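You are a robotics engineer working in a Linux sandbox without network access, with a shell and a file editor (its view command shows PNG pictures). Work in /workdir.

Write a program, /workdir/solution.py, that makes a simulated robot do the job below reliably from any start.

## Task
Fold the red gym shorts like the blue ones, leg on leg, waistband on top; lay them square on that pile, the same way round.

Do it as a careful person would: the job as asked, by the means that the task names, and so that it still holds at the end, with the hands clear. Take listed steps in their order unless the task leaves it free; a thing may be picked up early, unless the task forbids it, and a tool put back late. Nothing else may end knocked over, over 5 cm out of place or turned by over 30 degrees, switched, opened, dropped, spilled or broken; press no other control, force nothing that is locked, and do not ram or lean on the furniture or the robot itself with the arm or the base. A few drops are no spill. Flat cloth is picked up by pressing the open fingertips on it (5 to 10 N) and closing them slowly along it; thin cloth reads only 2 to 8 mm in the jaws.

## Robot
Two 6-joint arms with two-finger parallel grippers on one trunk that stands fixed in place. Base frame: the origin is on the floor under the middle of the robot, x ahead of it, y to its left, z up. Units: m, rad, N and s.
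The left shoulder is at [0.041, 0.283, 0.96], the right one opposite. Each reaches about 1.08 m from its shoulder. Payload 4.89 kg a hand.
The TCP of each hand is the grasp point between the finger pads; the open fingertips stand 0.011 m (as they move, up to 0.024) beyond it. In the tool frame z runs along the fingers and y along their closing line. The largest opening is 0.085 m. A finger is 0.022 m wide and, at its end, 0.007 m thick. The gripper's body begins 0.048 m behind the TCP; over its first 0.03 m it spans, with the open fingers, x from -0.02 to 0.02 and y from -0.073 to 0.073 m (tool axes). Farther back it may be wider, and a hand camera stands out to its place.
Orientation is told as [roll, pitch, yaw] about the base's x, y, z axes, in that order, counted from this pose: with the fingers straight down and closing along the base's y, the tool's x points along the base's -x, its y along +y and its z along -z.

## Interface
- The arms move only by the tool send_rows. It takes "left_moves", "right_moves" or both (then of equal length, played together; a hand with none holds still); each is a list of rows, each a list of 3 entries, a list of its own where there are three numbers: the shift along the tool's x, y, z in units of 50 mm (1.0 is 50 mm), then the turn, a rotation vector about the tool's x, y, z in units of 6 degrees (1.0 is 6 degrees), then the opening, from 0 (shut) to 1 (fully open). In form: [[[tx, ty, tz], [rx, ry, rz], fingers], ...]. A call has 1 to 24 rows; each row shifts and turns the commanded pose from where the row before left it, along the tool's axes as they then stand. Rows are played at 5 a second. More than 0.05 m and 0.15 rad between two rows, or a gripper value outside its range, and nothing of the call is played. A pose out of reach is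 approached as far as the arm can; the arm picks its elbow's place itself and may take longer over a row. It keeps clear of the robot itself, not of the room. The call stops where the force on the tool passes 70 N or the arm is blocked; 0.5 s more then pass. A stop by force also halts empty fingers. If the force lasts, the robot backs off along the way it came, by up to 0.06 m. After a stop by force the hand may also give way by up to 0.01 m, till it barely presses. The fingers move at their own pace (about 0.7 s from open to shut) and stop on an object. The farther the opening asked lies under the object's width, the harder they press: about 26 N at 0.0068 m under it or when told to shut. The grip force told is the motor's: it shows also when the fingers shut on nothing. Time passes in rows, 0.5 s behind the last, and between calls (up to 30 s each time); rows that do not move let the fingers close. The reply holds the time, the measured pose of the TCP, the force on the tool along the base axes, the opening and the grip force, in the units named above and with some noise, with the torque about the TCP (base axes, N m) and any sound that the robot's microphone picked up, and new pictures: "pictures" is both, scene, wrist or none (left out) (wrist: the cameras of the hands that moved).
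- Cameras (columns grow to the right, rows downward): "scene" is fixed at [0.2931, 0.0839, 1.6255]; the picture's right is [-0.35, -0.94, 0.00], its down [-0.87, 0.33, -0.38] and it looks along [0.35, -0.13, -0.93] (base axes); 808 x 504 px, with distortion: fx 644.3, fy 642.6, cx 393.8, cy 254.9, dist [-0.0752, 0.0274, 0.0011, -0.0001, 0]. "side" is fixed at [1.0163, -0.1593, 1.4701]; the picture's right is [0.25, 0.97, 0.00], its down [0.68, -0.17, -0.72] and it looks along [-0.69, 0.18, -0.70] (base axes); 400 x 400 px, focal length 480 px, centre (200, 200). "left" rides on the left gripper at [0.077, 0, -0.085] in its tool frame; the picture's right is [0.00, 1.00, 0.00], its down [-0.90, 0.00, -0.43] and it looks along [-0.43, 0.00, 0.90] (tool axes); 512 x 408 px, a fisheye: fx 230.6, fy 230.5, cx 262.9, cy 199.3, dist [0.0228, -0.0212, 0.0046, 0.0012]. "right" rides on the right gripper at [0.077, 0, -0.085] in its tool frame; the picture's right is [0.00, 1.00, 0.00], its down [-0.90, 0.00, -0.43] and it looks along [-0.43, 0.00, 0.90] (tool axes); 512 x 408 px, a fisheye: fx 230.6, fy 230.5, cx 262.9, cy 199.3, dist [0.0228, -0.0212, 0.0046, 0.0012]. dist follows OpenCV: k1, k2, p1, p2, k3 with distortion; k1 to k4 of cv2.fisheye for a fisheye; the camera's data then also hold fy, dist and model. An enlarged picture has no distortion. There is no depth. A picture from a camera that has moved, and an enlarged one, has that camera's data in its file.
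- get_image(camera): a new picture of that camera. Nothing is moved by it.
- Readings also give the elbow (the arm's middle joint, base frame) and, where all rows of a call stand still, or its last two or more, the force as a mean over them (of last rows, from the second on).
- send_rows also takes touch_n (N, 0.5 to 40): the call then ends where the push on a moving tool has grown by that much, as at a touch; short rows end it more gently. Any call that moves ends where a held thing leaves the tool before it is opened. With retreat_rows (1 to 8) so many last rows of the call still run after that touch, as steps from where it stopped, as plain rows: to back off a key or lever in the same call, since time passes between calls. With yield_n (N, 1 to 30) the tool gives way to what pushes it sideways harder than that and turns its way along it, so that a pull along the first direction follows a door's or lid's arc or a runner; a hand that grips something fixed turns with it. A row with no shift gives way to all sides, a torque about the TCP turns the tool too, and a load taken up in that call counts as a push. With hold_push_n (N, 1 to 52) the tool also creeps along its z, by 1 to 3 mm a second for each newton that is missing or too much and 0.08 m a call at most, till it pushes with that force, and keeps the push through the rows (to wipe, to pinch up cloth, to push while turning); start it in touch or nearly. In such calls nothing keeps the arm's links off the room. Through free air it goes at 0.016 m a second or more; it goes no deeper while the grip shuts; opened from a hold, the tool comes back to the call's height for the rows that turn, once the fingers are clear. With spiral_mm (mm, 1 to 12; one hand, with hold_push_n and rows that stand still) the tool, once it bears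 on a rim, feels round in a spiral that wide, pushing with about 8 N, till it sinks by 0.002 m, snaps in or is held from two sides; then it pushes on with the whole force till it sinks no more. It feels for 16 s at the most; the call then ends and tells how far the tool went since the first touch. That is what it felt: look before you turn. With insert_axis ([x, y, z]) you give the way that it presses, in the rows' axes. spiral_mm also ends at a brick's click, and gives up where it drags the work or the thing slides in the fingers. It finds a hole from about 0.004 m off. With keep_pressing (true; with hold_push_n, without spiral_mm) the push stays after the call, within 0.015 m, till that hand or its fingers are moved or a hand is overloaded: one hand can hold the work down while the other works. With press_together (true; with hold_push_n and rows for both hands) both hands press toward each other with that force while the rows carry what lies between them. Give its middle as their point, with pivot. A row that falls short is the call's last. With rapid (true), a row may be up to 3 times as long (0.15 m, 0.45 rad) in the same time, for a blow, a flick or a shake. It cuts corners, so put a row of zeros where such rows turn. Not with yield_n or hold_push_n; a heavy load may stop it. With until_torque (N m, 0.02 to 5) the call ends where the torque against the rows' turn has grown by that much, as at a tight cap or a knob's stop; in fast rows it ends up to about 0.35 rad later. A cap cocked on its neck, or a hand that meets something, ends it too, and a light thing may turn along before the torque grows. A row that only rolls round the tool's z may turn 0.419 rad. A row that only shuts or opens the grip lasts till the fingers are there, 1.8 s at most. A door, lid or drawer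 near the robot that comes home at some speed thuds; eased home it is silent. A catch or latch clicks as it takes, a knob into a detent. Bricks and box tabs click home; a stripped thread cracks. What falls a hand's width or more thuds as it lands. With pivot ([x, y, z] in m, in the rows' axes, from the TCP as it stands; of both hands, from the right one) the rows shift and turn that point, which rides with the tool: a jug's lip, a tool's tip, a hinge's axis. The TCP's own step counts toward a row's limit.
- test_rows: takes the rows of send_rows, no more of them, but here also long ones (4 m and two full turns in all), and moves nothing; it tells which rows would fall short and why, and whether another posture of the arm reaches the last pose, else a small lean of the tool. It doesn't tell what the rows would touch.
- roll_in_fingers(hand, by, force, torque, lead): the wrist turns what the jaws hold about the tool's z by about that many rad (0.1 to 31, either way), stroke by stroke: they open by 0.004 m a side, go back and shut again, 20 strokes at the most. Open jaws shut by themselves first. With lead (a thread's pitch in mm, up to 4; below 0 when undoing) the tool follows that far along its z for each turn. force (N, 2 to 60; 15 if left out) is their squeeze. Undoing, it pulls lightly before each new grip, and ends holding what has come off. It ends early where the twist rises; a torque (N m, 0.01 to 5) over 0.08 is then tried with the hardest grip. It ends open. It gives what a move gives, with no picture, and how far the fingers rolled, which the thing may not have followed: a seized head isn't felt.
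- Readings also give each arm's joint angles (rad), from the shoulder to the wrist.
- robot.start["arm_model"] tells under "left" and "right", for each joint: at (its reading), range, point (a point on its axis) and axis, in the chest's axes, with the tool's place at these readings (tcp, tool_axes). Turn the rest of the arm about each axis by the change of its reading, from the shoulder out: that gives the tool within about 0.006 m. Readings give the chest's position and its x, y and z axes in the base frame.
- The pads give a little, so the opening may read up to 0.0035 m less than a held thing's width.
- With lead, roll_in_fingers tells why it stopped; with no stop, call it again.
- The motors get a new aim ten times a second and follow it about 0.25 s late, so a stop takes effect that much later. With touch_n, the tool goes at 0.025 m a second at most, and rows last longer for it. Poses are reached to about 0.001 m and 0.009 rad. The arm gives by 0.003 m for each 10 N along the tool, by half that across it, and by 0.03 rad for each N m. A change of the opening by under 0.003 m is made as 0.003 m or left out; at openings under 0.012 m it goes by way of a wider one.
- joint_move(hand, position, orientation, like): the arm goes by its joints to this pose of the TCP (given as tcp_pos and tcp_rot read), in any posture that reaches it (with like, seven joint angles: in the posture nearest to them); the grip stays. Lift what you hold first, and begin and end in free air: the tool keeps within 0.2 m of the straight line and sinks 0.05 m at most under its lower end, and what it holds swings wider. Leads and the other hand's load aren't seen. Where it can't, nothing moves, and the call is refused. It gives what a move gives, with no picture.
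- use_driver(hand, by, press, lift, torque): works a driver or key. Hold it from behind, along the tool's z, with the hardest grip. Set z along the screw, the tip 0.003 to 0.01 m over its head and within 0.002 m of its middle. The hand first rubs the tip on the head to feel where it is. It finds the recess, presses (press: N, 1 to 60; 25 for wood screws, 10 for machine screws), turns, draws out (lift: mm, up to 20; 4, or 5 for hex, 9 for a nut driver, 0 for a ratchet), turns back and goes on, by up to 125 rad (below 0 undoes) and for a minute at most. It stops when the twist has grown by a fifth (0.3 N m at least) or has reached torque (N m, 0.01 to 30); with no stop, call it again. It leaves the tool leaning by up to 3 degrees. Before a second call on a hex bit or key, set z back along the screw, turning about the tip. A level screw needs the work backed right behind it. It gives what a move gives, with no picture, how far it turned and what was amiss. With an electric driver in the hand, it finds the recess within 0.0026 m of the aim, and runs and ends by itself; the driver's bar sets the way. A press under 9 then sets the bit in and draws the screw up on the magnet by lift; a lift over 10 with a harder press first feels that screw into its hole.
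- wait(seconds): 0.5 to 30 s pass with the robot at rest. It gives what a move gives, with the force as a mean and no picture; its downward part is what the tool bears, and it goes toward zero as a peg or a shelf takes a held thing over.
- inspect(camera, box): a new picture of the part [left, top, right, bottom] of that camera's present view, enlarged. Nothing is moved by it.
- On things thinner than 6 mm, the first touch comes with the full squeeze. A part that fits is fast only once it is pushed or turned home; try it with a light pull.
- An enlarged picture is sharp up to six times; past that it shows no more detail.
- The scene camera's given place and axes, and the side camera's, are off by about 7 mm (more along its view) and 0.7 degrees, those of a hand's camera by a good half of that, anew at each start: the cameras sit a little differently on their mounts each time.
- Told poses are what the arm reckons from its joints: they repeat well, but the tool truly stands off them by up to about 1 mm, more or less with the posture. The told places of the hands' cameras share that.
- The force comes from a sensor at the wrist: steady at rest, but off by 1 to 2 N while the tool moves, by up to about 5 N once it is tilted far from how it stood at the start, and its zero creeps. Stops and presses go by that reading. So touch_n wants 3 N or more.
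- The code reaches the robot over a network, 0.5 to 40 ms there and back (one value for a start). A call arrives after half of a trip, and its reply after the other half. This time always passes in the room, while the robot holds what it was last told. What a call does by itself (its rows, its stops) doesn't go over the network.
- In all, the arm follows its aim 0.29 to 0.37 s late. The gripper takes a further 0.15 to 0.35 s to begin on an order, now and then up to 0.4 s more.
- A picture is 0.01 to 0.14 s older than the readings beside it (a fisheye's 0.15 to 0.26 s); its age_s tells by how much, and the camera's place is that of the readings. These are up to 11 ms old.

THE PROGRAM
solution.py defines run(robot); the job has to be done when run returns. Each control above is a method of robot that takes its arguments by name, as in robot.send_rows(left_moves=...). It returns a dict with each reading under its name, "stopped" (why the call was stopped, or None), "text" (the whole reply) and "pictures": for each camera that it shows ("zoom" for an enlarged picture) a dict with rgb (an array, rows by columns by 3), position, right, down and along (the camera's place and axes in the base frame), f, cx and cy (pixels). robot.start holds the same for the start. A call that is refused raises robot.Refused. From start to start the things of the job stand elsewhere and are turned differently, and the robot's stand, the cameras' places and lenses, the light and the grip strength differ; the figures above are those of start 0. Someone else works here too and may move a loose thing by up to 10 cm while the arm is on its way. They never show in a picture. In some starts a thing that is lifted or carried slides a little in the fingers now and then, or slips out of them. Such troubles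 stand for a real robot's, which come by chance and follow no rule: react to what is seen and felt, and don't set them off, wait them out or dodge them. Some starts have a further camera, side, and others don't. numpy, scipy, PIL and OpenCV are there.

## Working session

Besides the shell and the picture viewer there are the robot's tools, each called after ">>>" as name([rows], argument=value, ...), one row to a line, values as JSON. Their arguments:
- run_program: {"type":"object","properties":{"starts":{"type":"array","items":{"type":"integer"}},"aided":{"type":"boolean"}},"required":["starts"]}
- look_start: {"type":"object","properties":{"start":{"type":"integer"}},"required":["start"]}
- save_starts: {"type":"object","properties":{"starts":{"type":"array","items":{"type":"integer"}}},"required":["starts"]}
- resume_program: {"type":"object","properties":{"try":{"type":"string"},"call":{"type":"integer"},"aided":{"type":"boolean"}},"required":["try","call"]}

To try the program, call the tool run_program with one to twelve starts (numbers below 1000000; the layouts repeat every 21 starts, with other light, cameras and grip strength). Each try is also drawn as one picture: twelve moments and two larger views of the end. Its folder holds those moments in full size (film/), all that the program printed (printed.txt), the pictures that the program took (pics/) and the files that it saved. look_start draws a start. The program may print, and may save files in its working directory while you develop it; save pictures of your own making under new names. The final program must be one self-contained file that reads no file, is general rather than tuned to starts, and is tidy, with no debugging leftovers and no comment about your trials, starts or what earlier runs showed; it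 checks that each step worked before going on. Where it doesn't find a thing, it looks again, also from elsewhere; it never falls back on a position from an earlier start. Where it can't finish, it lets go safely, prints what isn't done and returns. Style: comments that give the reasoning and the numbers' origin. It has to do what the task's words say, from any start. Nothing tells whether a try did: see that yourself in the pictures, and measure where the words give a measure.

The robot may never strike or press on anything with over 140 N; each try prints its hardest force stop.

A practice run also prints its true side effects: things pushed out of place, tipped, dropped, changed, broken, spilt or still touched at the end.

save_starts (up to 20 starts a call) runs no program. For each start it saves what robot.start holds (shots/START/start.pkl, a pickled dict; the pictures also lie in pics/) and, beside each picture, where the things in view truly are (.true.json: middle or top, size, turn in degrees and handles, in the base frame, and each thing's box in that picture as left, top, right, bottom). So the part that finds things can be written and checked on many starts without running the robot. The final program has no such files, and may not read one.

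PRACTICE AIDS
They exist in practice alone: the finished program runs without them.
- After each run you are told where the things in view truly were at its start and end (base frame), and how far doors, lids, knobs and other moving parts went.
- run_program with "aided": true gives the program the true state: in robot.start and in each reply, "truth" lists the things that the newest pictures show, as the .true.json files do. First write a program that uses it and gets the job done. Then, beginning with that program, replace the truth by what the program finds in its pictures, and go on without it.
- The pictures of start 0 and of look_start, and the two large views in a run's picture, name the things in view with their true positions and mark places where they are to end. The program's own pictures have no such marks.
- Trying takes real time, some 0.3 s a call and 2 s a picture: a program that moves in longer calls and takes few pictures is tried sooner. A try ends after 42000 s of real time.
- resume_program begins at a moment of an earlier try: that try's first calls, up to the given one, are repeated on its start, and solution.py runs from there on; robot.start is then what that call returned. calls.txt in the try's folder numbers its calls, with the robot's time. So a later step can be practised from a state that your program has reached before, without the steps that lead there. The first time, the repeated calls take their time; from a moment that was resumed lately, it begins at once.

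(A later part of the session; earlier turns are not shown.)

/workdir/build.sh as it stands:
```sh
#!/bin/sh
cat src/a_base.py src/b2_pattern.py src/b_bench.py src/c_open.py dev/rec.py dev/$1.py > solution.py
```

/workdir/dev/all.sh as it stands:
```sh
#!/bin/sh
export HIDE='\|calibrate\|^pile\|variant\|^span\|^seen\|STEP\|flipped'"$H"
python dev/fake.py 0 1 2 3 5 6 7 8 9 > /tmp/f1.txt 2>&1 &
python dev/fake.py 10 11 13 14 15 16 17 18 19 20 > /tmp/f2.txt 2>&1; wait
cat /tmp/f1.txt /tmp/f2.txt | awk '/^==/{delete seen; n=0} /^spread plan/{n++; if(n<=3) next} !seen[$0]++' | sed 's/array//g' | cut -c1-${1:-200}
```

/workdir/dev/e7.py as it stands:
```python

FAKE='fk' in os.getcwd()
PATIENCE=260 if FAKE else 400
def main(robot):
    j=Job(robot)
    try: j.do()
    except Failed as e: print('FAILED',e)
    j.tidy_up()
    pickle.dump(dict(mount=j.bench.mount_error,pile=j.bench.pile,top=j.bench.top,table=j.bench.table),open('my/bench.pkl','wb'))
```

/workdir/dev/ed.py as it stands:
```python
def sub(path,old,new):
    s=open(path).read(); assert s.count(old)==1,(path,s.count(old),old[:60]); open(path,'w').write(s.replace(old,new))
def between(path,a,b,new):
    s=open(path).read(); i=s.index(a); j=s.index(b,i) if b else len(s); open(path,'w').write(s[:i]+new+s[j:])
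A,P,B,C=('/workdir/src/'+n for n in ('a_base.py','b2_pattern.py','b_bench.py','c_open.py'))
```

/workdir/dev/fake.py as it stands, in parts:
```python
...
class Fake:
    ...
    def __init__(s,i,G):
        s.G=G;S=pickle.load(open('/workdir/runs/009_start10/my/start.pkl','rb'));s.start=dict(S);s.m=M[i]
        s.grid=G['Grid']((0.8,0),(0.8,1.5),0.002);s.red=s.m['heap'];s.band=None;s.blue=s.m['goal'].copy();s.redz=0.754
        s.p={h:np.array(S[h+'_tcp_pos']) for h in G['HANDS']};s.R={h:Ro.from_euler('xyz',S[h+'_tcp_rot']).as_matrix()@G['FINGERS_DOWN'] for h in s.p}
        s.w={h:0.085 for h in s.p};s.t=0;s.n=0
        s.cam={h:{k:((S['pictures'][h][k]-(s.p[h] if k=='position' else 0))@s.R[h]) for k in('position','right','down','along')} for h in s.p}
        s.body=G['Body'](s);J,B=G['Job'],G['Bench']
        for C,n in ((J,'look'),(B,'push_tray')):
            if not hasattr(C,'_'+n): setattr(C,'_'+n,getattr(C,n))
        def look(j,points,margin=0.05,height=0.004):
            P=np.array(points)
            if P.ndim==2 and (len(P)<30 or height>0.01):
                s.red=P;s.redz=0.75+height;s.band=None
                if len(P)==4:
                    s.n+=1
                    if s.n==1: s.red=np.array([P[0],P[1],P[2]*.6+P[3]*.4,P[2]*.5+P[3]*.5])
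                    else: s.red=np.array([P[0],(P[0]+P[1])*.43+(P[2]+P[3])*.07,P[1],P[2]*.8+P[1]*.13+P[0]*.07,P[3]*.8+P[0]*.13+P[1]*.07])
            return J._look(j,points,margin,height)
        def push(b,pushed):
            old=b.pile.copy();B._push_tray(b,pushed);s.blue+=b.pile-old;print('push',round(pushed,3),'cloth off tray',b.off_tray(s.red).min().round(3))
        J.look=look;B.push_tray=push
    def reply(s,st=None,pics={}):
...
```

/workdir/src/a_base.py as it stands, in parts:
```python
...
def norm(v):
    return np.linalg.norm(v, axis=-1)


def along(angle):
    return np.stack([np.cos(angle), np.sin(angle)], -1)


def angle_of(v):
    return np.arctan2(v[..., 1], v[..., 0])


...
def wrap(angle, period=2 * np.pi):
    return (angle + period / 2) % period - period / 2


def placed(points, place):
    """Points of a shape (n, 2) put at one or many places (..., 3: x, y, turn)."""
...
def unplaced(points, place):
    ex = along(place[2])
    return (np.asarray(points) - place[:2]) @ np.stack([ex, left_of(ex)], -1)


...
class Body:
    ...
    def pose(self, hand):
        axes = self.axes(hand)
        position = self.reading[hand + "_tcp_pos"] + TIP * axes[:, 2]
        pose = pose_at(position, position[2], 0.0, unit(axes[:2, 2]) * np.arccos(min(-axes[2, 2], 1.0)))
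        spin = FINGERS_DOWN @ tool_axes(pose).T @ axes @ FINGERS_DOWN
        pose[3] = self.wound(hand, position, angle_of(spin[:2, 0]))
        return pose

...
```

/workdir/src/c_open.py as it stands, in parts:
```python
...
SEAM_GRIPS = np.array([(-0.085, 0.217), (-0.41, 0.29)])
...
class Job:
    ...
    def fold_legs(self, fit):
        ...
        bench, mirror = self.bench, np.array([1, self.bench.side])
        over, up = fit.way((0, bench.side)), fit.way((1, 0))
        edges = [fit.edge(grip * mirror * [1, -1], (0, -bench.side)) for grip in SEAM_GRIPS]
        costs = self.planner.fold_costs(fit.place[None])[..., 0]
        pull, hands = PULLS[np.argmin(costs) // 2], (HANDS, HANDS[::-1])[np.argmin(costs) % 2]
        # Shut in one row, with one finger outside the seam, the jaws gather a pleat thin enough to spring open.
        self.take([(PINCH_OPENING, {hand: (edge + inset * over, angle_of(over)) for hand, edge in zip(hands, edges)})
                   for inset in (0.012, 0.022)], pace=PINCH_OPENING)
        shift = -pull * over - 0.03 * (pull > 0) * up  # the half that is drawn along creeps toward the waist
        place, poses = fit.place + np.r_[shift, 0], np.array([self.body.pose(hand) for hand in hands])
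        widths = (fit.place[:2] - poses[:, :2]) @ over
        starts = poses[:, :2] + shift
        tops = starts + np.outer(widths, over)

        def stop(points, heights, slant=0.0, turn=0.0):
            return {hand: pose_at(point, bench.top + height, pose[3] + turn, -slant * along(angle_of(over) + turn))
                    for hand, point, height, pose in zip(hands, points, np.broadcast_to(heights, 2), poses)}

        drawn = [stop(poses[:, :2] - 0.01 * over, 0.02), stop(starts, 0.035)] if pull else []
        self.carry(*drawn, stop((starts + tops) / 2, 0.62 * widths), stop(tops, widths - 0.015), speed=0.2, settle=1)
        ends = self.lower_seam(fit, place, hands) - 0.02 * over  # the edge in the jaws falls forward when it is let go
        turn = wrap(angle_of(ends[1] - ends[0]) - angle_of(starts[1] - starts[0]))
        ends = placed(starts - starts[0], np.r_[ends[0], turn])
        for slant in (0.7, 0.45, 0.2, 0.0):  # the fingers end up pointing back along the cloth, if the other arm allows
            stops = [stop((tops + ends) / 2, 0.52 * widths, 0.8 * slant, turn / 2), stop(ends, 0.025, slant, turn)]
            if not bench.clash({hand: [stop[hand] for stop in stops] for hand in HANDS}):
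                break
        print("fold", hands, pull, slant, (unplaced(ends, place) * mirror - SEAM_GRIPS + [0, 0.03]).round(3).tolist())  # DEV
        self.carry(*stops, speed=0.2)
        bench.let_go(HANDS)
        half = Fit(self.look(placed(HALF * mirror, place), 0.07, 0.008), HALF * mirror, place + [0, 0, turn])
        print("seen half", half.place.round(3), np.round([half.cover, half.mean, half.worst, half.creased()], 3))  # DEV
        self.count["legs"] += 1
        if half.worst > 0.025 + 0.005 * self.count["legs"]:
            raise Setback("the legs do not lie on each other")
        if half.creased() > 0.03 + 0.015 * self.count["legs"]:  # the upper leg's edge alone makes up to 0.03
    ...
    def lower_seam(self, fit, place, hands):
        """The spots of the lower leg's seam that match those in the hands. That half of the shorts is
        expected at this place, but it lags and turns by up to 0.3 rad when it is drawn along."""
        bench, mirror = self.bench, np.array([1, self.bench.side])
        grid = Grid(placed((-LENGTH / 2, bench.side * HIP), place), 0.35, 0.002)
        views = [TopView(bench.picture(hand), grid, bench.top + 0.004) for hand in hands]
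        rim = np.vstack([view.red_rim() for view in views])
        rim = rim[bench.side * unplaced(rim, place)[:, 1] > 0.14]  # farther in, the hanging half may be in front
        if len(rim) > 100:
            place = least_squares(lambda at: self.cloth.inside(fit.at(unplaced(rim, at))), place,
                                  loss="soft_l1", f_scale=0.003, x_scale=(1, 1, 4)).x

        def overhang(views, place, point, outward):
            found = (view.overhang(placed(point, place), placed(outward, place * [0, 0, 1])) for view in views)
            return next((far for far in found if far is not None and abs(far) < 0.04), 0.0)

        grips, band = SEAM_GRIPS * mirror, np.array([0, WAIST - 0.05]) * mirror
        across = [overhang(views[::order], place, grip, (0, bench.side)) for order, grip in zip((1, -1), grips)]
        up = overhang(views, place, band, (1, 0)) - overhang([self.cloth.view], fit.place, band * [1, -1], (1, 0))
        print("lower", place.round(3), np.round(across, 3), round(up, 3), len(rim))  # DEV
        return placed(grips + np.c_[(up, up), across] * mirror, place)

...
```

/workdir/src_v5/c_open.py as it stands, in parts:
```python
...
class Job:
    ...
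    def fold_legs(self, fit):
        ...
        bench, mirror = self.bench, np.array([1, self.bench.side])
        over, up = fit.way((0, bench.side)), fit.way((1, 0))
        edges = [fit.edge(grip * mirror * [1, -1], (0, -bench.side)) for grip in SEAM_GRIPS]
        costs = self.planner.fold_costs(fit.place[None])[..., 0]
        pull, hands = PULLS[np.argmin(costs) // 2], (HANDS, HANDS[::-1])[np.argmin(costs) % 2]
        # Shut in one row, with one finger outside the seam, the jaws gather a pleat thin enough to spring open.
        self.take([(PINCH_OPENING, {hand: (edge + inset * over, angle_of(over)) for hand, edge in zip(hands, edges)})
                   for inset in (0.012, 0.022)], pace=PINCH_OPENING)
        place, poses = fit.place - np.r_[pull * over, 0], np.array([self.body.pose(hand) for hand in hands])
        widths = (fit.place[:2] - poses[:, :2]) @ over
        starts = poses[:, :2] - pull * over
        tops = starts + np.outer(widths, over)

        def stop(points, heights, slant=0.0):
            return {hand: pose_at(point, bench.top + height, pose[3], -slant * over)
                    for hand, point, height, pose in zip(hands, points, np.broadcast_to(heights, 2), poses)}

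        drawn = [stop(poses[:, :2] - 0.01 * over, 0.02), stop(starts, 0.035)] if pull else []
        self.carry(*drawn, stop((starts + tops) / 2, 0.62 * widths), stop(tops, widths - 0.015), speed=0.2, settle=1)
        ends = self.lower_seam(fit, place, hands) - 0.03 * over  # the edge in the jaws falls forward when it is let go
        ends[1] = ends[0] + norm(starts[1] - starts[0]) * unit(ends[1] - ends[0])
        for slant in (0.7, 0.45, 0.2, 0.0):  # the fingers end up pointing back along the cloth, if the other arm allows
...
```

```bash
cd /workdir; python3 - <<'EOF'
exec(open('/workdir/dev/ed.py').read())
F='dev/fake.py'
sub(F,"((J,'look'),(B,'push_tray'))","((J,'look'),(J,'lower_seam'),(B,'push_tray'))")
sub(F,"        J.look=look;","""        def lower(j,fit,place,hands):
            pulled=np.linalg.norm(place[:2]-fit.place[:2])>0.01
            s.red=G['placed'](G['OPEN'],np.r_[G['placed']((-0.01,0.02),place),place[2]+0.23] if pulled else place+[0,0,0.03]);return J._lower_seam(j,fit,place,hands)
        J.lower_seam=lower;J.look=look;""")
EOF
H='\|^lower\|^push\|^lay plans\|^slant\|^slid\|^spread plan' dev/all.sh 150 | grep -v "^RES\|^waist\|^ \|^#" | head -120
```

```text
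== 0 19.7
Going back a step: the fingers did not get hold of the cloth.
fold ('left', 'right') 0.16 0.7 [[0.042, 0.003], [0.068, 0.078]]
The shorts lie folded on the pile, each edge within 5 mm of the pile's.
== 1 35.9
fold ('left', 'right') 0.08 0.7 [[0.042, 0.004], [0.068, 0.078]]
The shorts lie folded on the pile, each edge within 7 mm of the pile's.
== 2 31.1
fold ('left', 'right') 0.24 0.0 [[0.042, 0.005], [0.067, 0.077]]
CLASH ['step', 'go_on_from_open', 'fold_legs', 'carry'] [[ 0.52  0.37  0.94 -1.18  0.    0.  ]
Going back a step: the arms are in each other's way.
fold ('left', 'right') 0.24 0.0 [[0.042, 0.005], [0.068, 0.077]]
FAILED the shorts would not come out neatly folded
== 3 30.9
fold ('left', 'right') 0.24 0.7 [[0.042, 0.005], [0.068, 0.078]]
The shorts lie folded on the pile, each edge within 7 mm of the pile's.
== 5 32.9
fold ('left', 'right') 0.0 0.7 [[0.007, 0.013], [0.01, 0.024]]
The shorts lie folded on the pile, each edge within 7 mm of the pile's.
== 6 29.6
fold ('left', 'right') 0.24 0.7 [[0.042, 0.003], [0.069, 0.078]]
The shorts lie folded on the pile, each edge within 7 mm of the pile's.
== 7 29.4
fold ('right', 'left') 0.0 0.7 [[0.006, 0.013], [0.009, 0.024]]
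The shorts lie folded on the pile, each edge within 7 mm of the pile's.
== 8 29.0
fold ('right', 'left') 0.0 0.7 [[0.006, 0.013], [0.009, 0.024]]
The shorts lie folded on the pile, each edge within 7 mm of the pile's.
== 9 28.1
fold ('left', 'right') 0.16 0.7 [[0.042, 0.005], [0.068, 0.077]]
WARN slack -0.038 gap 0.179 low -0.003 go_on_from_open>fold_legs>carry>play
WARN slack -0.038 gap 0.219 low -0.003 go_on_from_open>fold_legs>let_go>grip
WARN slack -0.020 gap 0.234 low 0.000 go_on_from_open>fold_legs>let_go>lift>play
The shorts lie folded on the pile, each edge within 5 mm of the pile's.
== 10 28.5
fold ('right', 'left') 0.16 0.7 [[0.043, 0.004], [0.069, 0.078]]
The shorts lie folded on the pile, each edge within 7 mm of the pile's.
== 11 27.3
fold ('right', 'left') 0.0 0.7 [[0.007, 0.014], [0.009, 0.024]]
The shorts lie folded on the pile, each edge within 7 mm of the pile's.
== 13 31.4
fold ('right', 'left') 0.0 0.7 [[0.007, 0.014], [0.009, 0.024]]
The shorts lie folded on the pile, each edge within 7 mm of the pile's.
== 14 28.0
fold ('right', 'left') 0.0 0.7 [[0.006, 0.012], [0.009, 0.025]]
The shorts lie folded on the pile, each edge within 6 mm of the pile's.
== 15 31.0
fold ('left', 'right') 0.08 0.7 [[0.041, 0.004], [0.066, 0.077]]
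The shorts lie folded on the pile, each edge within 6 mm of the pile's.
== 16 26.7
fold ('right', 'left') 0.0 0.7 [[0.006, 0.013], [0.009, 0.024]]
The shorts lie folded on the pile, each edge within 6 mm of the pile's.
== 17 35.0
fold ('left', 'right') 0.0 0.7 [[0.007, 0.013], [0.009, 0.024]]
The shorts lie folded on the pile, each edge within 6 mm of the pile's.
== 18 33.0
fold ('right', 'left') 0.08 0.7 [[0.043, 0.004], [0.068, 0.075]]
WARN slack 0.033 gap 0.019 low 0.124 go_on_from_open>fold_legs>look>find>view>travel>play
The shorts lie folded on the pile, each edge within 7 mm of the pile's.
== 19 16.3
fold ('left', 'right') 0.08 0.7 [[0.043, 0.005], [0.069, 0.078]]
The shorts lie folded on the pile, each edge within 7 mm of the pile's.
== 20 31.8
fold ('left', 'right') 0.0 0.7 [[0.008, 0.013], [0.01, 0.024]]
The shorts lie folded on the pile, each edge within 8 mm of the pile's.
```

```bash
cd /workdir; python3 - <<'EOF'
exec(open('/workdir/dev/ed.py').read())
between(C,'        shift = -pull * over','        def stop(points','''        place, poses = fit.place - np.r_[pull * over, 0], np.array([self.body.pose(hand) for hand in hands])
        grips = unplaced(poses[:, :2], fit.place)
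        lead = 0.18 * bench.side * (pull > 0)  # drawn along, the legs splay by about that angle; so the hem goes ahead
        starts, tops, widths = placed(grips, place + [0, 0, lead]), placed(grips * [1, 0], place), np.abs(grips[:, 1])

''')
sub(C,"stop(starts, 0.035)] if pull","stop(starts, 0.035, turn=lead)] if pull")
sub(C,'''        turn = wrap(angle_of(ends[1] - ends[0]) - angle_of(starts[1] - starts[0]))
        ends = placed(starts - starts[0], np.r_[ends[0], turn])
''','''        turn = wrap(angle_of(ends[1] - ends[0]) - angle_of(grips[1] - grips[0]) - place[2])
        ends = placed(grips - grips[0], np.r_[ends[0], place[2] + turn])
''')
sub(C,'''print("fold", hands, pull, slant, (unplaced(ends, place) * mirror - SEAM_GRIPS + [0, 0.03])''','''print("fold", hands, pull, slant, starts.round(2).tolist(), (unplaced(ends, place) * mirror - SEAM_GRIPS + [0, 0.02])''')
sub(C,"but it lags and turns by up to 0.3 rad when it is drawn along.","but may have shifted and turned.")
sub('dev/fake.py',"place[2]+0.23]","place[2]+0.08]")
EOF
./build.sh e7; H='\|^lower\|^push\|^lay plans\|^slant\|^slid\|^spread plan' dev/all.sh 150 | grep -v "^RES\|^waist\|^ \|^#\|^The sh" | head -120
```

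```text
== 0 17.5
Going back a step: the fingers did not get hold of the cloth.
fold ('left', 'right') 0.16 0.7 [[0.36, -0.21], [0.56, -0.48]] [[0.008, -0.012], [0.015, 0.014]]
== 1 35.9
fold ('left', 'right') 0.08 0.7 [[0.62, -0.39], [0.94, -0.49]] [[0.008, -0.014], [0.015, 0.014]]
== 2 27.5
fold ('left', 'right') 0.24 0.7 [[0.3, 0.35], [0.29, 0.02]] [[0.01, -0.013], [0.017, 0.014]]
== 3 31.0
fold ('left', 'right') 0.24 0.7 [[0.58, -0.42], [0.89, -0.55]] [[0.008, -0.014], [0.015, 0.014]]
== 5 31.8
fold ('left', 'right') 0.0 0.7 [[0.54, -0.02], [0.47, -0.35]] [[0.007, 0.003], [0.01, 0.014]]
== 6 28.4
fold ('left', 'right') 0.24 0.7 [[0.6, -0.42], [0.91, -0.55]] [[0.008, -0.014], [0.015, 0.014]]
== 7 28.3
fold ('right', 'left') 0.0 0.7 [[0.87, -0.14], [0.9, 0.19]] [[0.006, 0.003], [0.009, 0.014]]
== 8 27.4
fold ('right', 'left') 0.0 0.7 [[0.55, -0.02], [0.87, -0.09]] [[0.006, 0.003], [0.009, 0.014]]
== 9 26.6
fold ('left', 'right') 0.16 0.7 [[0.35, 0.4], [0.3, 0.07]] [[0.008, -0.013], [0.015, 0.013]]
== 10 28.2
fold ('right', 'left') 0.16 0.7 [[0.46, -0.12], [0.72, -0.33]] [[0.008, -0.012], [0.016, 0.015]]
== 11 26.6
fold ('right', 'left') 0.0 0.7 [[0.94, -0.04], [0.97, 0.29]] [[0.007, 0.004], [0.009, 0.014]]
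== 13 30.1
fold ('right', 'left') 0.0 0.7 [[0.55, 0.0], [0.87, -0.07]] [[0.007, 0.004], [0.009, 0.014]]
== 14 27.5
fold ('right', 'left') 0.0 0.7 [[0.86, -0.4], [0.93, -0.08]] [[0.006, 0.002], [0.009, 0.015]]
== 15 29.6
fold ('left', 'right') 0.08 0.7 [[0.63, -0.36], [0.96, -0.4]] [[0.007, -0.013], [0.015, 0.014]]
== 16 26.2
fold ('right', 'left') 0.0 0.7 [[0.93, -0.07], [1.0, 0.26]] [[0.006, 0.003], [0.009, 0.014]]
== 17 34.0
fold ('left', 'right') 0.0 0.7 [[0.62, -0.37], [0.95, -0.4]] [[0.007, 0.003], [0.009, 0.014]]
== 18 30.4
fold ('right', 'left') 0.08 0.7 [[0.53, -0.02], [0.79, -0.23]] [[0.008, -0.014], [0.015, 0.013]]
WARN slack 0.021 gap 0.024 low 0.128 go_on_from_open>fold_legs>look>find>view>travel>play
== 19 16.7
fold ('left', 'right') 0.08 0.7 [[0.7, 0.25], [0.38, 0.17]] [[0.008, -0.013], [0.016, 0.014]]
== 20 31.5
fold ('left', 'right') 0.0 0.7 [[0.56, -0.05], [0.53, -0.38]] [[0.008, 0.003], [0.01, 0.014]]
```

```bash
cd /workdir; sed -i 's/else 400/else 650/' dev/e7.py; ./build.sh e7; python3 -m pyflakes solution.py 2>/dev/null | head
```

```text
(no output)
```

>>> run_program(starts=[1020,1021,1023,1024,1026,1027,1029,1030,1031,1032,1038,1039], aided=true)

```text
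start 1020: the program ran to its end; ended at 252 s after 103 calls; force stops 0; side effects: none; picture: runs/024_start1020/film.png
truly, at the start (base frame, m): red gym shorts middle [0.798, -0.404, 0.782], its own corners (two of the hem, then the upper outer ends) [[0.842, -0.411, 0.751], [0.828, -0.288, 0.752], [0.723, -0.289, 0.756], [0.701, -0.418, 0.752]], the middle of its top edge [0.768, -0.33, 0.751], 18% lying open; folded blue shorts middle [0.641, 0.16, 0.778], turned 97.0 degrees; folded blue shorts middle [0.651, 0.163, 0.762], turned 95.0 degrees; linen tray middle [0.639, 0.156, 0.756], turned 96.0 degrees
truly, at the end (base frame, m): red gym shorts middle [0.655, 0.157, 0.798], its own corners (two of the hem, then the upper outer ends) [[0.559, 0.285, 0.789], [0.61, 0.315, 0.788], [0.507, 0.181, 0.821], [0.504, 0.18, 0.796]], the middle of its top edge [0.534, 0.005, 0.799], 29% lying open

start 1021: the program ran to its end; ended at 448 s after 179 calls; force stops 0; side effects: none; picture: runs/024_start1021/film.png
truly, at the start (base frame, m): red gym shorts middle [0.657, -0.016, 0.782], its own corners (two of the hem, then the upper outer ends) [[0.7, -0.014, 0.751], [0.66, 0.103, 0.751], [0.557, 0.079, 0.756], [0.565, -0.051, 0.752]], the middle of its top edge [0.611, 0.049, 0.751], 19% lying open; folded blue shorts middle [0.586, 0.51, 0.778], turned 93.0 degrees; folded blue shorts middle [0.595, 0.512, 0.762], turned 92.0 degrees; linen tray middle [0.583, 0.507, 0.756], turned 93.0 degrees
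truly, at the end (base frame, m): red gym shorts middle [0.602, 0.492, 0.798], its own corners (two of the hem, then the upper outer ends) [[0.54, 0.658, 0.796], [0.515, 0.626, 0.793], [0.444, 0.516, 0.789], [0.458, 0.545, 0.801]], the middle of its top edge [0.463, 0.359, 0.812], 31% lying open; folded blue shorts middle [0.588, 0.518, 0.778], turned 94.0 degrees

start 1023: the program ran to its end; ended at 690 s after 267 calls; force stops 0; side effects: none; picture: runs/024_start1023/film.png
truly, at the start (base frame, m): red gym shorts middle [0.725, -0.165, 0.782], its own corners (two of the hem, then the upper outer ends) [[0.769, -0.165, 0.751], [0.738, -0.045, 0.751], [0.633, -0.062, 0.756], [0.632, -0.193, 0.752]], the middle of its top edge [0.684, -0.096, 0.751], 19% lying open; folded blue shorts middle [0.606, 0.466, 0.778], turned 101.0 degrees; folded blue shorts middle [0.614, 0.468, 0.762], turned 99.0 degrees
truly, at the end (base frame, m): red gym shorts middle [0.62, 0.454, 0.799], its own corners (two of the hem, then the upper outer ends) [[0.541, 0.555, 0.787], [0.547, 0.605, 0.788], [0.493, 0.467, 0.835], [0.465, 0.466, 0.795]], the middle of its top edge [0.505, 0.291, 0.795], 29% lying open

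start 1024: the program ran to its end; ended at 506 s after 190 calls; force stops 0; side effects: none; picture: runs/024_start1024/film.png
truly, at the start (base frame, m): red gym shorts middle [0.595, -0.047, 0.782], its own corners (two of the hem, then the upper outer ends) [[0.633, -0.068, 0.751], [0.66, 0.053, 0.751], [0.559, 0.086, 0.756], [0.498, -0.029, 0.752]], the middle of its top edge [0.59, 0.032, 0.751], 19% lying open
truly, at the end (base frame, m): red gym shorts middle [0.63, 0.547, 0.802], its own corners (two of the hem, then the upper outer ends) [[0.54, 0.694, 0.802], [0.584, 0.706, 0.788], [0.481, 0.598, 0.807], [0.521, 0.565, 0.809]], the middle of its top edge [0.493, 0.416, 0.807], 29% lying open

start 1026: the program ran to its end; ended at 544 s after 216 calls; force stops 0; side effects: none; picture: runs/024_start1026/film.png
truly, at the start (base frame, m): red gym shorts middle [0.737, 0.043, 0.782], its own corners (two of the hem, then the upper outer ends) [[0.772, 0.017, 0.751], [0.818, 0.132, 0.751], [0.724, 0.181, 0.756], [0.645, 0.076, 0.752]], the middle of its top edge [0.745, 0.123, 0.751], 19% lying open; folded blue shorts middle [0.701, 0.515, 0.778], turned 90.0 degrees; folded blue shorts middle [0.711, 0.517, 0.762], turned 88.0 degrees; linen tray middle [0.699, 0.512, 0.756], turned 89.0 degrees
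truly, at the end (base frame, m): red gym shorts middle [0.725, 0.487, 0.798], its own corners (two of the hem, then the upper outer ends) [[0.655, 0.649, 0.794], [0.681, 0.65, 0.788], [0.573, 0.523, 0.801], [0.607, 0.513, 0.792]], the middle of its top edge [0.575, 0.373, 0.789], 30% lying open

start 1027: the program ran to its end; ended at 397 s after 160 calls; force stops 0; side effects: none; picture: runs/024_start1027/film.png
truly, at the start (base frame, m): red gym shorts middle [0.613, 0.026, 0.782], its own corners (two of the hem, then the upper outer ends) [[0.62, -0.017, 0.751], [0.732, 0.035, 0.751], [0.697, 0.135, 0.756], [0.568, 0.113, 0.752]], the middle of its top edge [0.673, 0.079, 0.751], 18% lying open
truly, at the end (base frame, m): red gym shorts middle [0.988, 0.313, 0.799], its own corners (two of the hem, then the upper outer ends) [[1.105, 0.413, 0.788], [1.063, 0.483, 0.805], [0.948, 0.437, 0.824], [0.931, 0.456, 0.818]], the middle of its top edge [0.797, 0.367, 0.788], 30% lying open

start 1029: the program ran to its end; ended at 251 s after 106 calls; force stops 0; side effects: none; picture: runs/024_start1029/film.png
truly, at the start (base frame, m): red gym shorts middle [0.638, 0.086, 0.782], its own corners (two of the hem, then the upper outer ends) [[0.657, 0.047, 0.751], [0.751, 0.127, 0.751], [0.691, 0.214, 0.756], [0.572, 0.159, 0.752]], the middle of its top edge [0.683, 0.153, 0.751], 18% lying open
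truly, at the end (base frame, m): red gym shorts middle [0.961, 0.41, 0.797], its own corners (two of the hem, then the upper outer ends) [[0.992, 0.579, 0.799], [1.023, 0.551, 0.789], [0.879, 0.541, 0.812], [0.863, 0.532, 0.801]], the middle of its top edge [0.762, 0.399, 0.803], 30% lying open

start 1030: the program ran to its end; ended at 272 s after 113 calls; force stops 0; side effects: none; picture: runs/024_start1030/film.png
truly, at the start (base frame, m): red gym shorts middle [0.828, -0.392, 0.782], its own corners (two of the hem, then the upper outer ends) [[0.872, -0.394, 0.751], [0.845, -0.273, 0.751], [0.74, -0.287, 0.756], [0.733, -0.417, 0.752]], the middle of its top edge [0.79, -0.322, 0.751], 19% lying open; folded blue shorts middle [0.653, 0.165, 0.778], turned 99.0 degrees; folded blue shorts middle [0.662, 0.17, 0.762], turned 97.0 degrees; linen tray middle [0.651, 0.161, 0.756], turned 98.0 degrees
truly, at the end (base frame, m): red gym shorts middle [0.672, 0.153, 0.797], its own corners (two of the hem, then the upper outer ends) [[0.556, 0.286, 0.794], [0.604, 0.311, 0.787], [0.525, 0.178, 0.831], [0.52, 0.178, 0.797]], the middle of its top edge [0.544, -0.002, 0.795], 30% lying open

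start 1031: the program ran to its end; ended at 329 s after 130 calls; force stops 0; side effects: none; picture: runs/024_start1031/film.png
truly, at the start (base frame, m): red gym shorts middle [0.778, 0.224, 0.782], its own corners (two of the hem, then the upper outer ends) [[0.822, 0.23, 0.751], [0.774, 0.344, 0.752], [0.673, 0.313, 0.756], [0.69, 0.183, 0.752]], the middle of its top edge [0.728, 0.286, 0.751], 19% lying open; folded blue shorts middle [0.635, 0.76, 0.778], turned 96.0 degrees; folded blue shorts middle [0.646, 0.762, 0.762], turned 95.0 degrees; linen tray middle [0.632, 0.756, 0.756], turned 95.0 degrees
truly, at the end (base frame, m): red gym shorts middle [0.657, 0.731, 0.797], its own corners (two of the hem, then the upper outer ends) [[0.591, 0.895, 0.794], [0.572, 0.862, 0.787], [0.53, 0.802, 0.795], [0.495, 0.696, 0.796]], the middle of its top edge [0.525, 0.619, 0.807], 31% lying open

start 1032: the program ran to its end; ended at 528 s after 218 calls; force stops 0; side effects: none; picture: runs/024_start1032/film.png
truly, at the start (base frame, m): red gym shorts middle [0.744, -0.1, 0.782], its own corners (two of the hem, then the upper outer ends) [[0.779, -0.126, 0.751], [0.824, -0.01, 0.751], [0.729, 0.037, 0.756], [0.651, -0.067, 0.752]], the middle of its top edge [0.751, -0.02, 0.751], 19% lying open; folded blue shorts middle [0.726, 0.395, 0.778], turned 82.0 degrees; folded blue shorts middle [0.736, 0.392, 0.762], turned 80.0 degrees; linen tray middle [0.723, 0.392, 0.756], turned 81.0 degrees
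truly, at the end (base frame, m): red gym shorts middle [0.737, 0.372, 0.799], its own corners (two of the hem, then the upper outer ends) [[0.711, 0.559, 0.791], [0.664, 0.518, 0.792], [0.611, 0.435, 0.791], [0.604, 0.434, 0.818]], the middle of its top edge [0.575, 0.252, 0.799], 30% lying open

start 1038: the program ran to its end; ended at 320 s after 123 calls; force stops 0; side effects: none; picture: runs/024_start1038/film.png
truly, at the start (base frame, m): red gym shorts middle [0.746, 0.246, 0.782], its own corners (two of the hem, then the upper outer ends) [[0.789, 0.237, 0.751], [0.779, 0.361, 0.752], [0.673, 0.363, 0.756], [0.649, 0.234, 0.752]], the middle of its top edge [0.718, 0.32, 0.751], 19% lying open
truly, at the end (base frame, m): red gym shorts middle [0.682, 0.762, 0.799], its own corners (two of the hem, then the upper outer ends) [[0.596, 0.9, 0.798], [0.631, 0.92, 0.788], [0.538, 0.785, 0.829], [0.526, 0.783, 0.795]], the middle of its top edge [0.534, 0.621, 0.798], 30% lying open

start 1039: the program ran to its end; ended at 269 s after 115 calls; force stops 0; side effects: none; picture: runs/024_start1039/film.png
truly, at the start (base frame, m): red gym shorts middle [0.658, -0.013, 0.782], its own corners (two of the hem, then the upper outer ends) [[0.697, -0.032, 0.751], [0.721, 0.09, 0.751], [0.619, 0.119, 0.756], [0.561, 0.002, 0.752]], the middle of its top edge [0.651, 0.067, 0.751], 19% lying open; folded blue shorts middle [0.653, 0.598, 0.778], turned 84.0 degrees; folded blue shorts middle [0.664, 0.601, 0.762], turned 82.0 degrees; linen tray middle [0.65, 0.594, 0.756], turned 83.0 degrees
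truly, at the end (base frame, m): red gym shorts middle [0.669, 0.567, 0.799], its own corners (two of the hem, then the upper outer ends) [[0.588, 0.729, 0.79], [0.633, 0.736, 0.79], [0.516, 0.62, 0.806], [0.539, 0.62, 0.798]], the middle of its top edge [0.512, 0.44, 0.795], 31% lying open
```

```bash
cd /workdir; cp final_v1.py solution.py; for d in runs/024_*; do echo "== $d $(grep '^#.* t=' $d/log.txt | tail -1 | cut -d' ' -f2,3)"; grep -h "^fold\|^seen half\|^RES\|^Going\|^The sh\|^Not\|FAILED\|^While\|Traceback\|EXTRA" $d/log.txt | cut -c1-170; done
```

```text
== runs/024_start1020 t=251.8 w=2563
fold ('left', 'right') 0.08 0.7 [[0.62, -0.39], [0.94, -0.47]] [[0.012, -0.029], [0.019, -0.008]]
seen half [ 0.519 -0.199  3.254] [1.017 0.004 0.017 0.002]
RES beyond fold,crotch,waist,seam [0.009 0.005 0.006 0.001] turn 0.022 [1.017 0.003 0.012 0.035] False
The shorts lie folded on the pile, each edge within 5 mm of the pile's.
== runs/024_start1021 t=447.6 w=5042
fold ('right', 'left') 0.0 0.7 [[0.54, -0.02], [0.86, -0.07]] [[0.002, 0.007], [0.004, -0.001]]
seen half [0.445 0.197 3.147] [1.021 0.005 0.025 0.008]
RES beyond fold,crotch,waist,seam [0.004 0.012 0.007 0.   ] turn -0.004 [1.051 0.005 0.023 0.032] False
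The shorts lie folded on the pile, each edge within 6 mm of the pile's.
== runs/024_start1023 t=690.1 w=6511
fold ('left', 'right') 0.24 0.7 [[0.61, -0.41], [0.93, -0.48]] [[0.017, -0.024], [0.022, -0.013]]
seen half [ 0.515 -0.215  3.248] [0.993 0.004 0.012 0.059]
Going back a step: the upper leg does not lie smooth.
Going back a step: the cloth slipped out of the fingers.
fold ('left', 'right') 0.24 0.7 [[0.59, -0.41], [0.9, -0.52]] [[0.002, -0.036], [-0.007, -0.085]]
seen half [ 0.496 -0.225  3.13 ] [0.938 0.005 0.015 0.001]
RES beyond fold,crotch,waist,seam [0.005 0.01  0.01  0.007] turn 0.019 [1.032 0.006 0.024 0.047] False
The shorts lie folded on the pile, each edge within 4 mm of the pile's.
== runs/024_start1024 t=505.8 w=5752
fold ('right', 'left') 0.0 0.7 [[0.86, -0.13], [0.99, 0.17]] [[-0.011, -0.004], [-0.008, 0.002]]
seen half [ 0.635 -0.188  4.543] [0.997 0.004 0.014 0.066]
Going back a step: the upper leg does not lie smooth.
Going back a step: the cloth slipped out of the fingers.
fold ('right', 'left') 0.0 0.7 [[0.85, -0.13], [0.98, 0.18]] [[-0.003, -0.006], [-0.001, -0.009]]
seen half [ 0.646 -0.189  4.583] [0.983 0.004 0.011 0.013]
RES beyond fold,crotch,waist,seam [ 0.002  0.011  0.004 -0.   ] turn 0.047 [1.016 0.004 0.013 0.046] False
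The shorts lie folded on the pile, each edge within 6 mm of the pile's.
== runs/024_start1026 t=544.5 w=5733
fold ('right', 'left') 0.08 0.7 [[0.53, -0.04], [0.81, -0.23]] [[0.035, -0.024], [0.045, 0.014]]
seen half [0.499 0.182 2.951] [0.967 0.008 0.029 0.095]
Going back a step: the upper leg does not lie smooth.
fold ('right', 'left') 0.08 0.7 [[0.52, -0.04], [0.77, -0.25]] [[0.02, -0.015], [0.022, 0.001]]
seen half [0.496 0.178 2.855] [0.989 0.006 0.015 0.039]
RES beyond fold,crotch,waist,seam [0.008 0.007 0.003 0.001] turn 0.015 [1.021 0.005 0.022 0.1  ] False
The shorts lie folded on the pile, each edge within 5 mm of the pile's.
== runs/024_start1027 t=396.6 w=5121
fold ('left', 'right') 0.08 0.7 [[0.7, 0.29], [0.37, 0.22]] [[0.016, -0.04], [0.022, -0.019]]
seen half [0.859 0.181 0.632] [1.017 0.006 0.023 0.007]
RES beyond fold,crotch,waist,seam [ 0.009 -0.     0.005  0.007] turn 0.028 [1.048 0.005 0.015 0.057] False
The shorts lie folded on the pile, each edge within 6 mm of the pile's.
== runs/024_start1029 t=251.0 w=2675
Going back a step: the cloth slipped out of the fingers.
fold ('left', 'right') 0.16 0.7 [[0.36, -0.19], [0.55, -0.46]] [[0.014, -0.038], [0.018, -0.022]]
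seen half [0.393 0.012 2.594] [0.989 0.004 0.014 0.007]
RES beyond fold,crotch,waist,seam [0.003 0.009 0.009 0.005] turn 0.024 [1.043 0.004 0.016 0.029] False
The shorts lie folded on the pile, each edge within 3 mm of the pile's.
== runs/024_start1030 t=272.1 w=2552
fold ('left', 'right') 0.08 0.7 [[0.61, -0.39], [0.94, -0.47]] [[0.031, -0.035], [0.039, -0.008]]
seen half [ 0.509 -0.208  3.296] [1.014 0.004 0.014 0.018]
RES beyond fold,crotch,waist,seam [0.006 0.007 0.008 0.006] turn 0.03 [1.051 0.005 0.017 0.069] False
The shorts lie folded on the pile, each edge within 2 mm of the pile's.
== runs/024_start1031 t=329.1 w=3404
fold ('left', 'right') 0.24 0.7 [[0.31, 0.36], [0.29, 0.02]] [[-0.035, -0.038], [-0.038, -0.037]]
seen half [0.459 0.481 1.919] [1.059 0.006 0.023 0.003]
RES beyond fold,crotch,waist,seam [-0.     0.012  0.016 -0.006] turn 0.015 [1.021 0.005 0.03  0.047] False
The shorts lie folded on the pile, each edge within 12 mm of the pile's.
== runs/024_start1032 t=527.6 w=5501
fold ('left', 'right') 0.24 0.7 [[0.57, -0.42], [0.88, -0.53]] [[0.056, -0.044], [0.073, -0.001]]
seen half [ 0.481 -0.233  3.195] [1.078 0.007 0.024 0.018]
RES beyond fold,crotch,waist,seam [0.006 0.018 0.011 0.013] turn 0.025 [1.091 0.007 0.025 0.044] False
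Going back a step: the shorts do not lie square on the pile.
fold ('left', 'right') 0.24 0.7 [[0.56, -0.42], [0.87, -0.53]] [[0.049, -0.042], [0.067, 0.006]]
seen half [ 0.483 -0.237  3.248] [1.067e+00 7.000e-03 2.800e-02 1.000e-03]
RES beyond fold,crotch,waist,seam [0.001 0.019 0.003 0.003] turn 0.041 [1.035 0.006 0.02  0.057] False
The shorts lie folded on the pile, each edge within 13 mm of the pile's.
== runs/024_start1038 t=319.9 w=3728
fold ('left', 'right') 0.16 0.7 [[0.36, 0.42], [0.29, 0.09]] [[0.027, -0.026], [0.031, -0.005]]
seen half [0.528 0.531 1.834] [1.022 0.006 0.025 0.007]
RES beyond fold,crotch,waist,seam [0.004 0.01  0.014 0.001] turn 0.026 [1.019 0.005 0.026 0.057] False
The shorts lie folded on the pile, each edge within 8 mm of the pile's.
== runs/024_start1039 t=269.1 w=2483
fold ('right', 'left') 0.16 0.7 [[0.43, -0.08], [0.67, -0.31]] [[0.037, -0.014], [0.042, 0.0]]
seen half [0.433 0.144 2.723] [1.039 0.005 0.028 0.029]
RES beyond fold,crotch,waist,seam [0.006 0.015 0.012 0.007] turn 0.091 [1.08  0.007 0.022 0.029] False
The shorts lie folded on the pile, each edge within 9 mm of the pile's.
```

```bash
cd /workdir; python3 dev/legs.py 24; cp /tmp/a.png /tmp/b.png; python3 dev/tops.py 24 | grep -v left.:
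```

```text
1020 s/108_left.png s/120_left.png 2 beyond fold,y-,waist,y+ [10.  4.  5.  3.] max out 12, max in 2
1021 s/202_left.png s/214_left.png 2 beyond fold,y-,waist,y+ [3. 3. 5. 8.] max out 9, max in 10
1023 s/298_left.png s/310_left.png 2 beyond fold,y-,waist,y+ [1. 6. 5. 6.] max out 9, max in 13
1024 s/208_left.png s/221_left.png 3 beyond fold,y-,waist,y+ [3. 5. 5. 8.] max out 13, max in 9
1026 s/237_left.png s/249_left.png 3 beyond fold,y-,waist,y+ [7. 2. 1. 4.] max out 11, max in 16
1027 s/184_left.png s/197_left.png 1 beyond fold,y-,waist,y+ [ 8. 11.  1. -3.] max out 23, max in 6
1029 s/112_left.png s/125_left.png 3 beyond fold,y-,waist,y+ [ 4. 10.  8.  7.] max out 20, max in 3
1030 s/120_left.png s/132_left.png 2 beyond fold,y-,waist,y+ [3. 6. 5. 3.] max out 16, max in 13
1031 s/141_left.png s/153_left.png 3 beyond fold,y-,waist,y+ [-0. -4. 14.  9.] max out 19, max in 23
1032 s/246_left.png s/258_left.png 2 beyond fold,y-,waist,y+ [ 0.  5.  1. 15.] max out 15, max in 18
1038 s/131_left.png s/144_left.png 3 beyond fold,y-,waist,y+ [ 2.  2. 11.  5.] max out 13, max in 15
1039 s/123_left.png s/136_left.png 3 beyond fold,y-,waist,y+ [ 6.  6.  9. 12.] max out 21, max in 15
```

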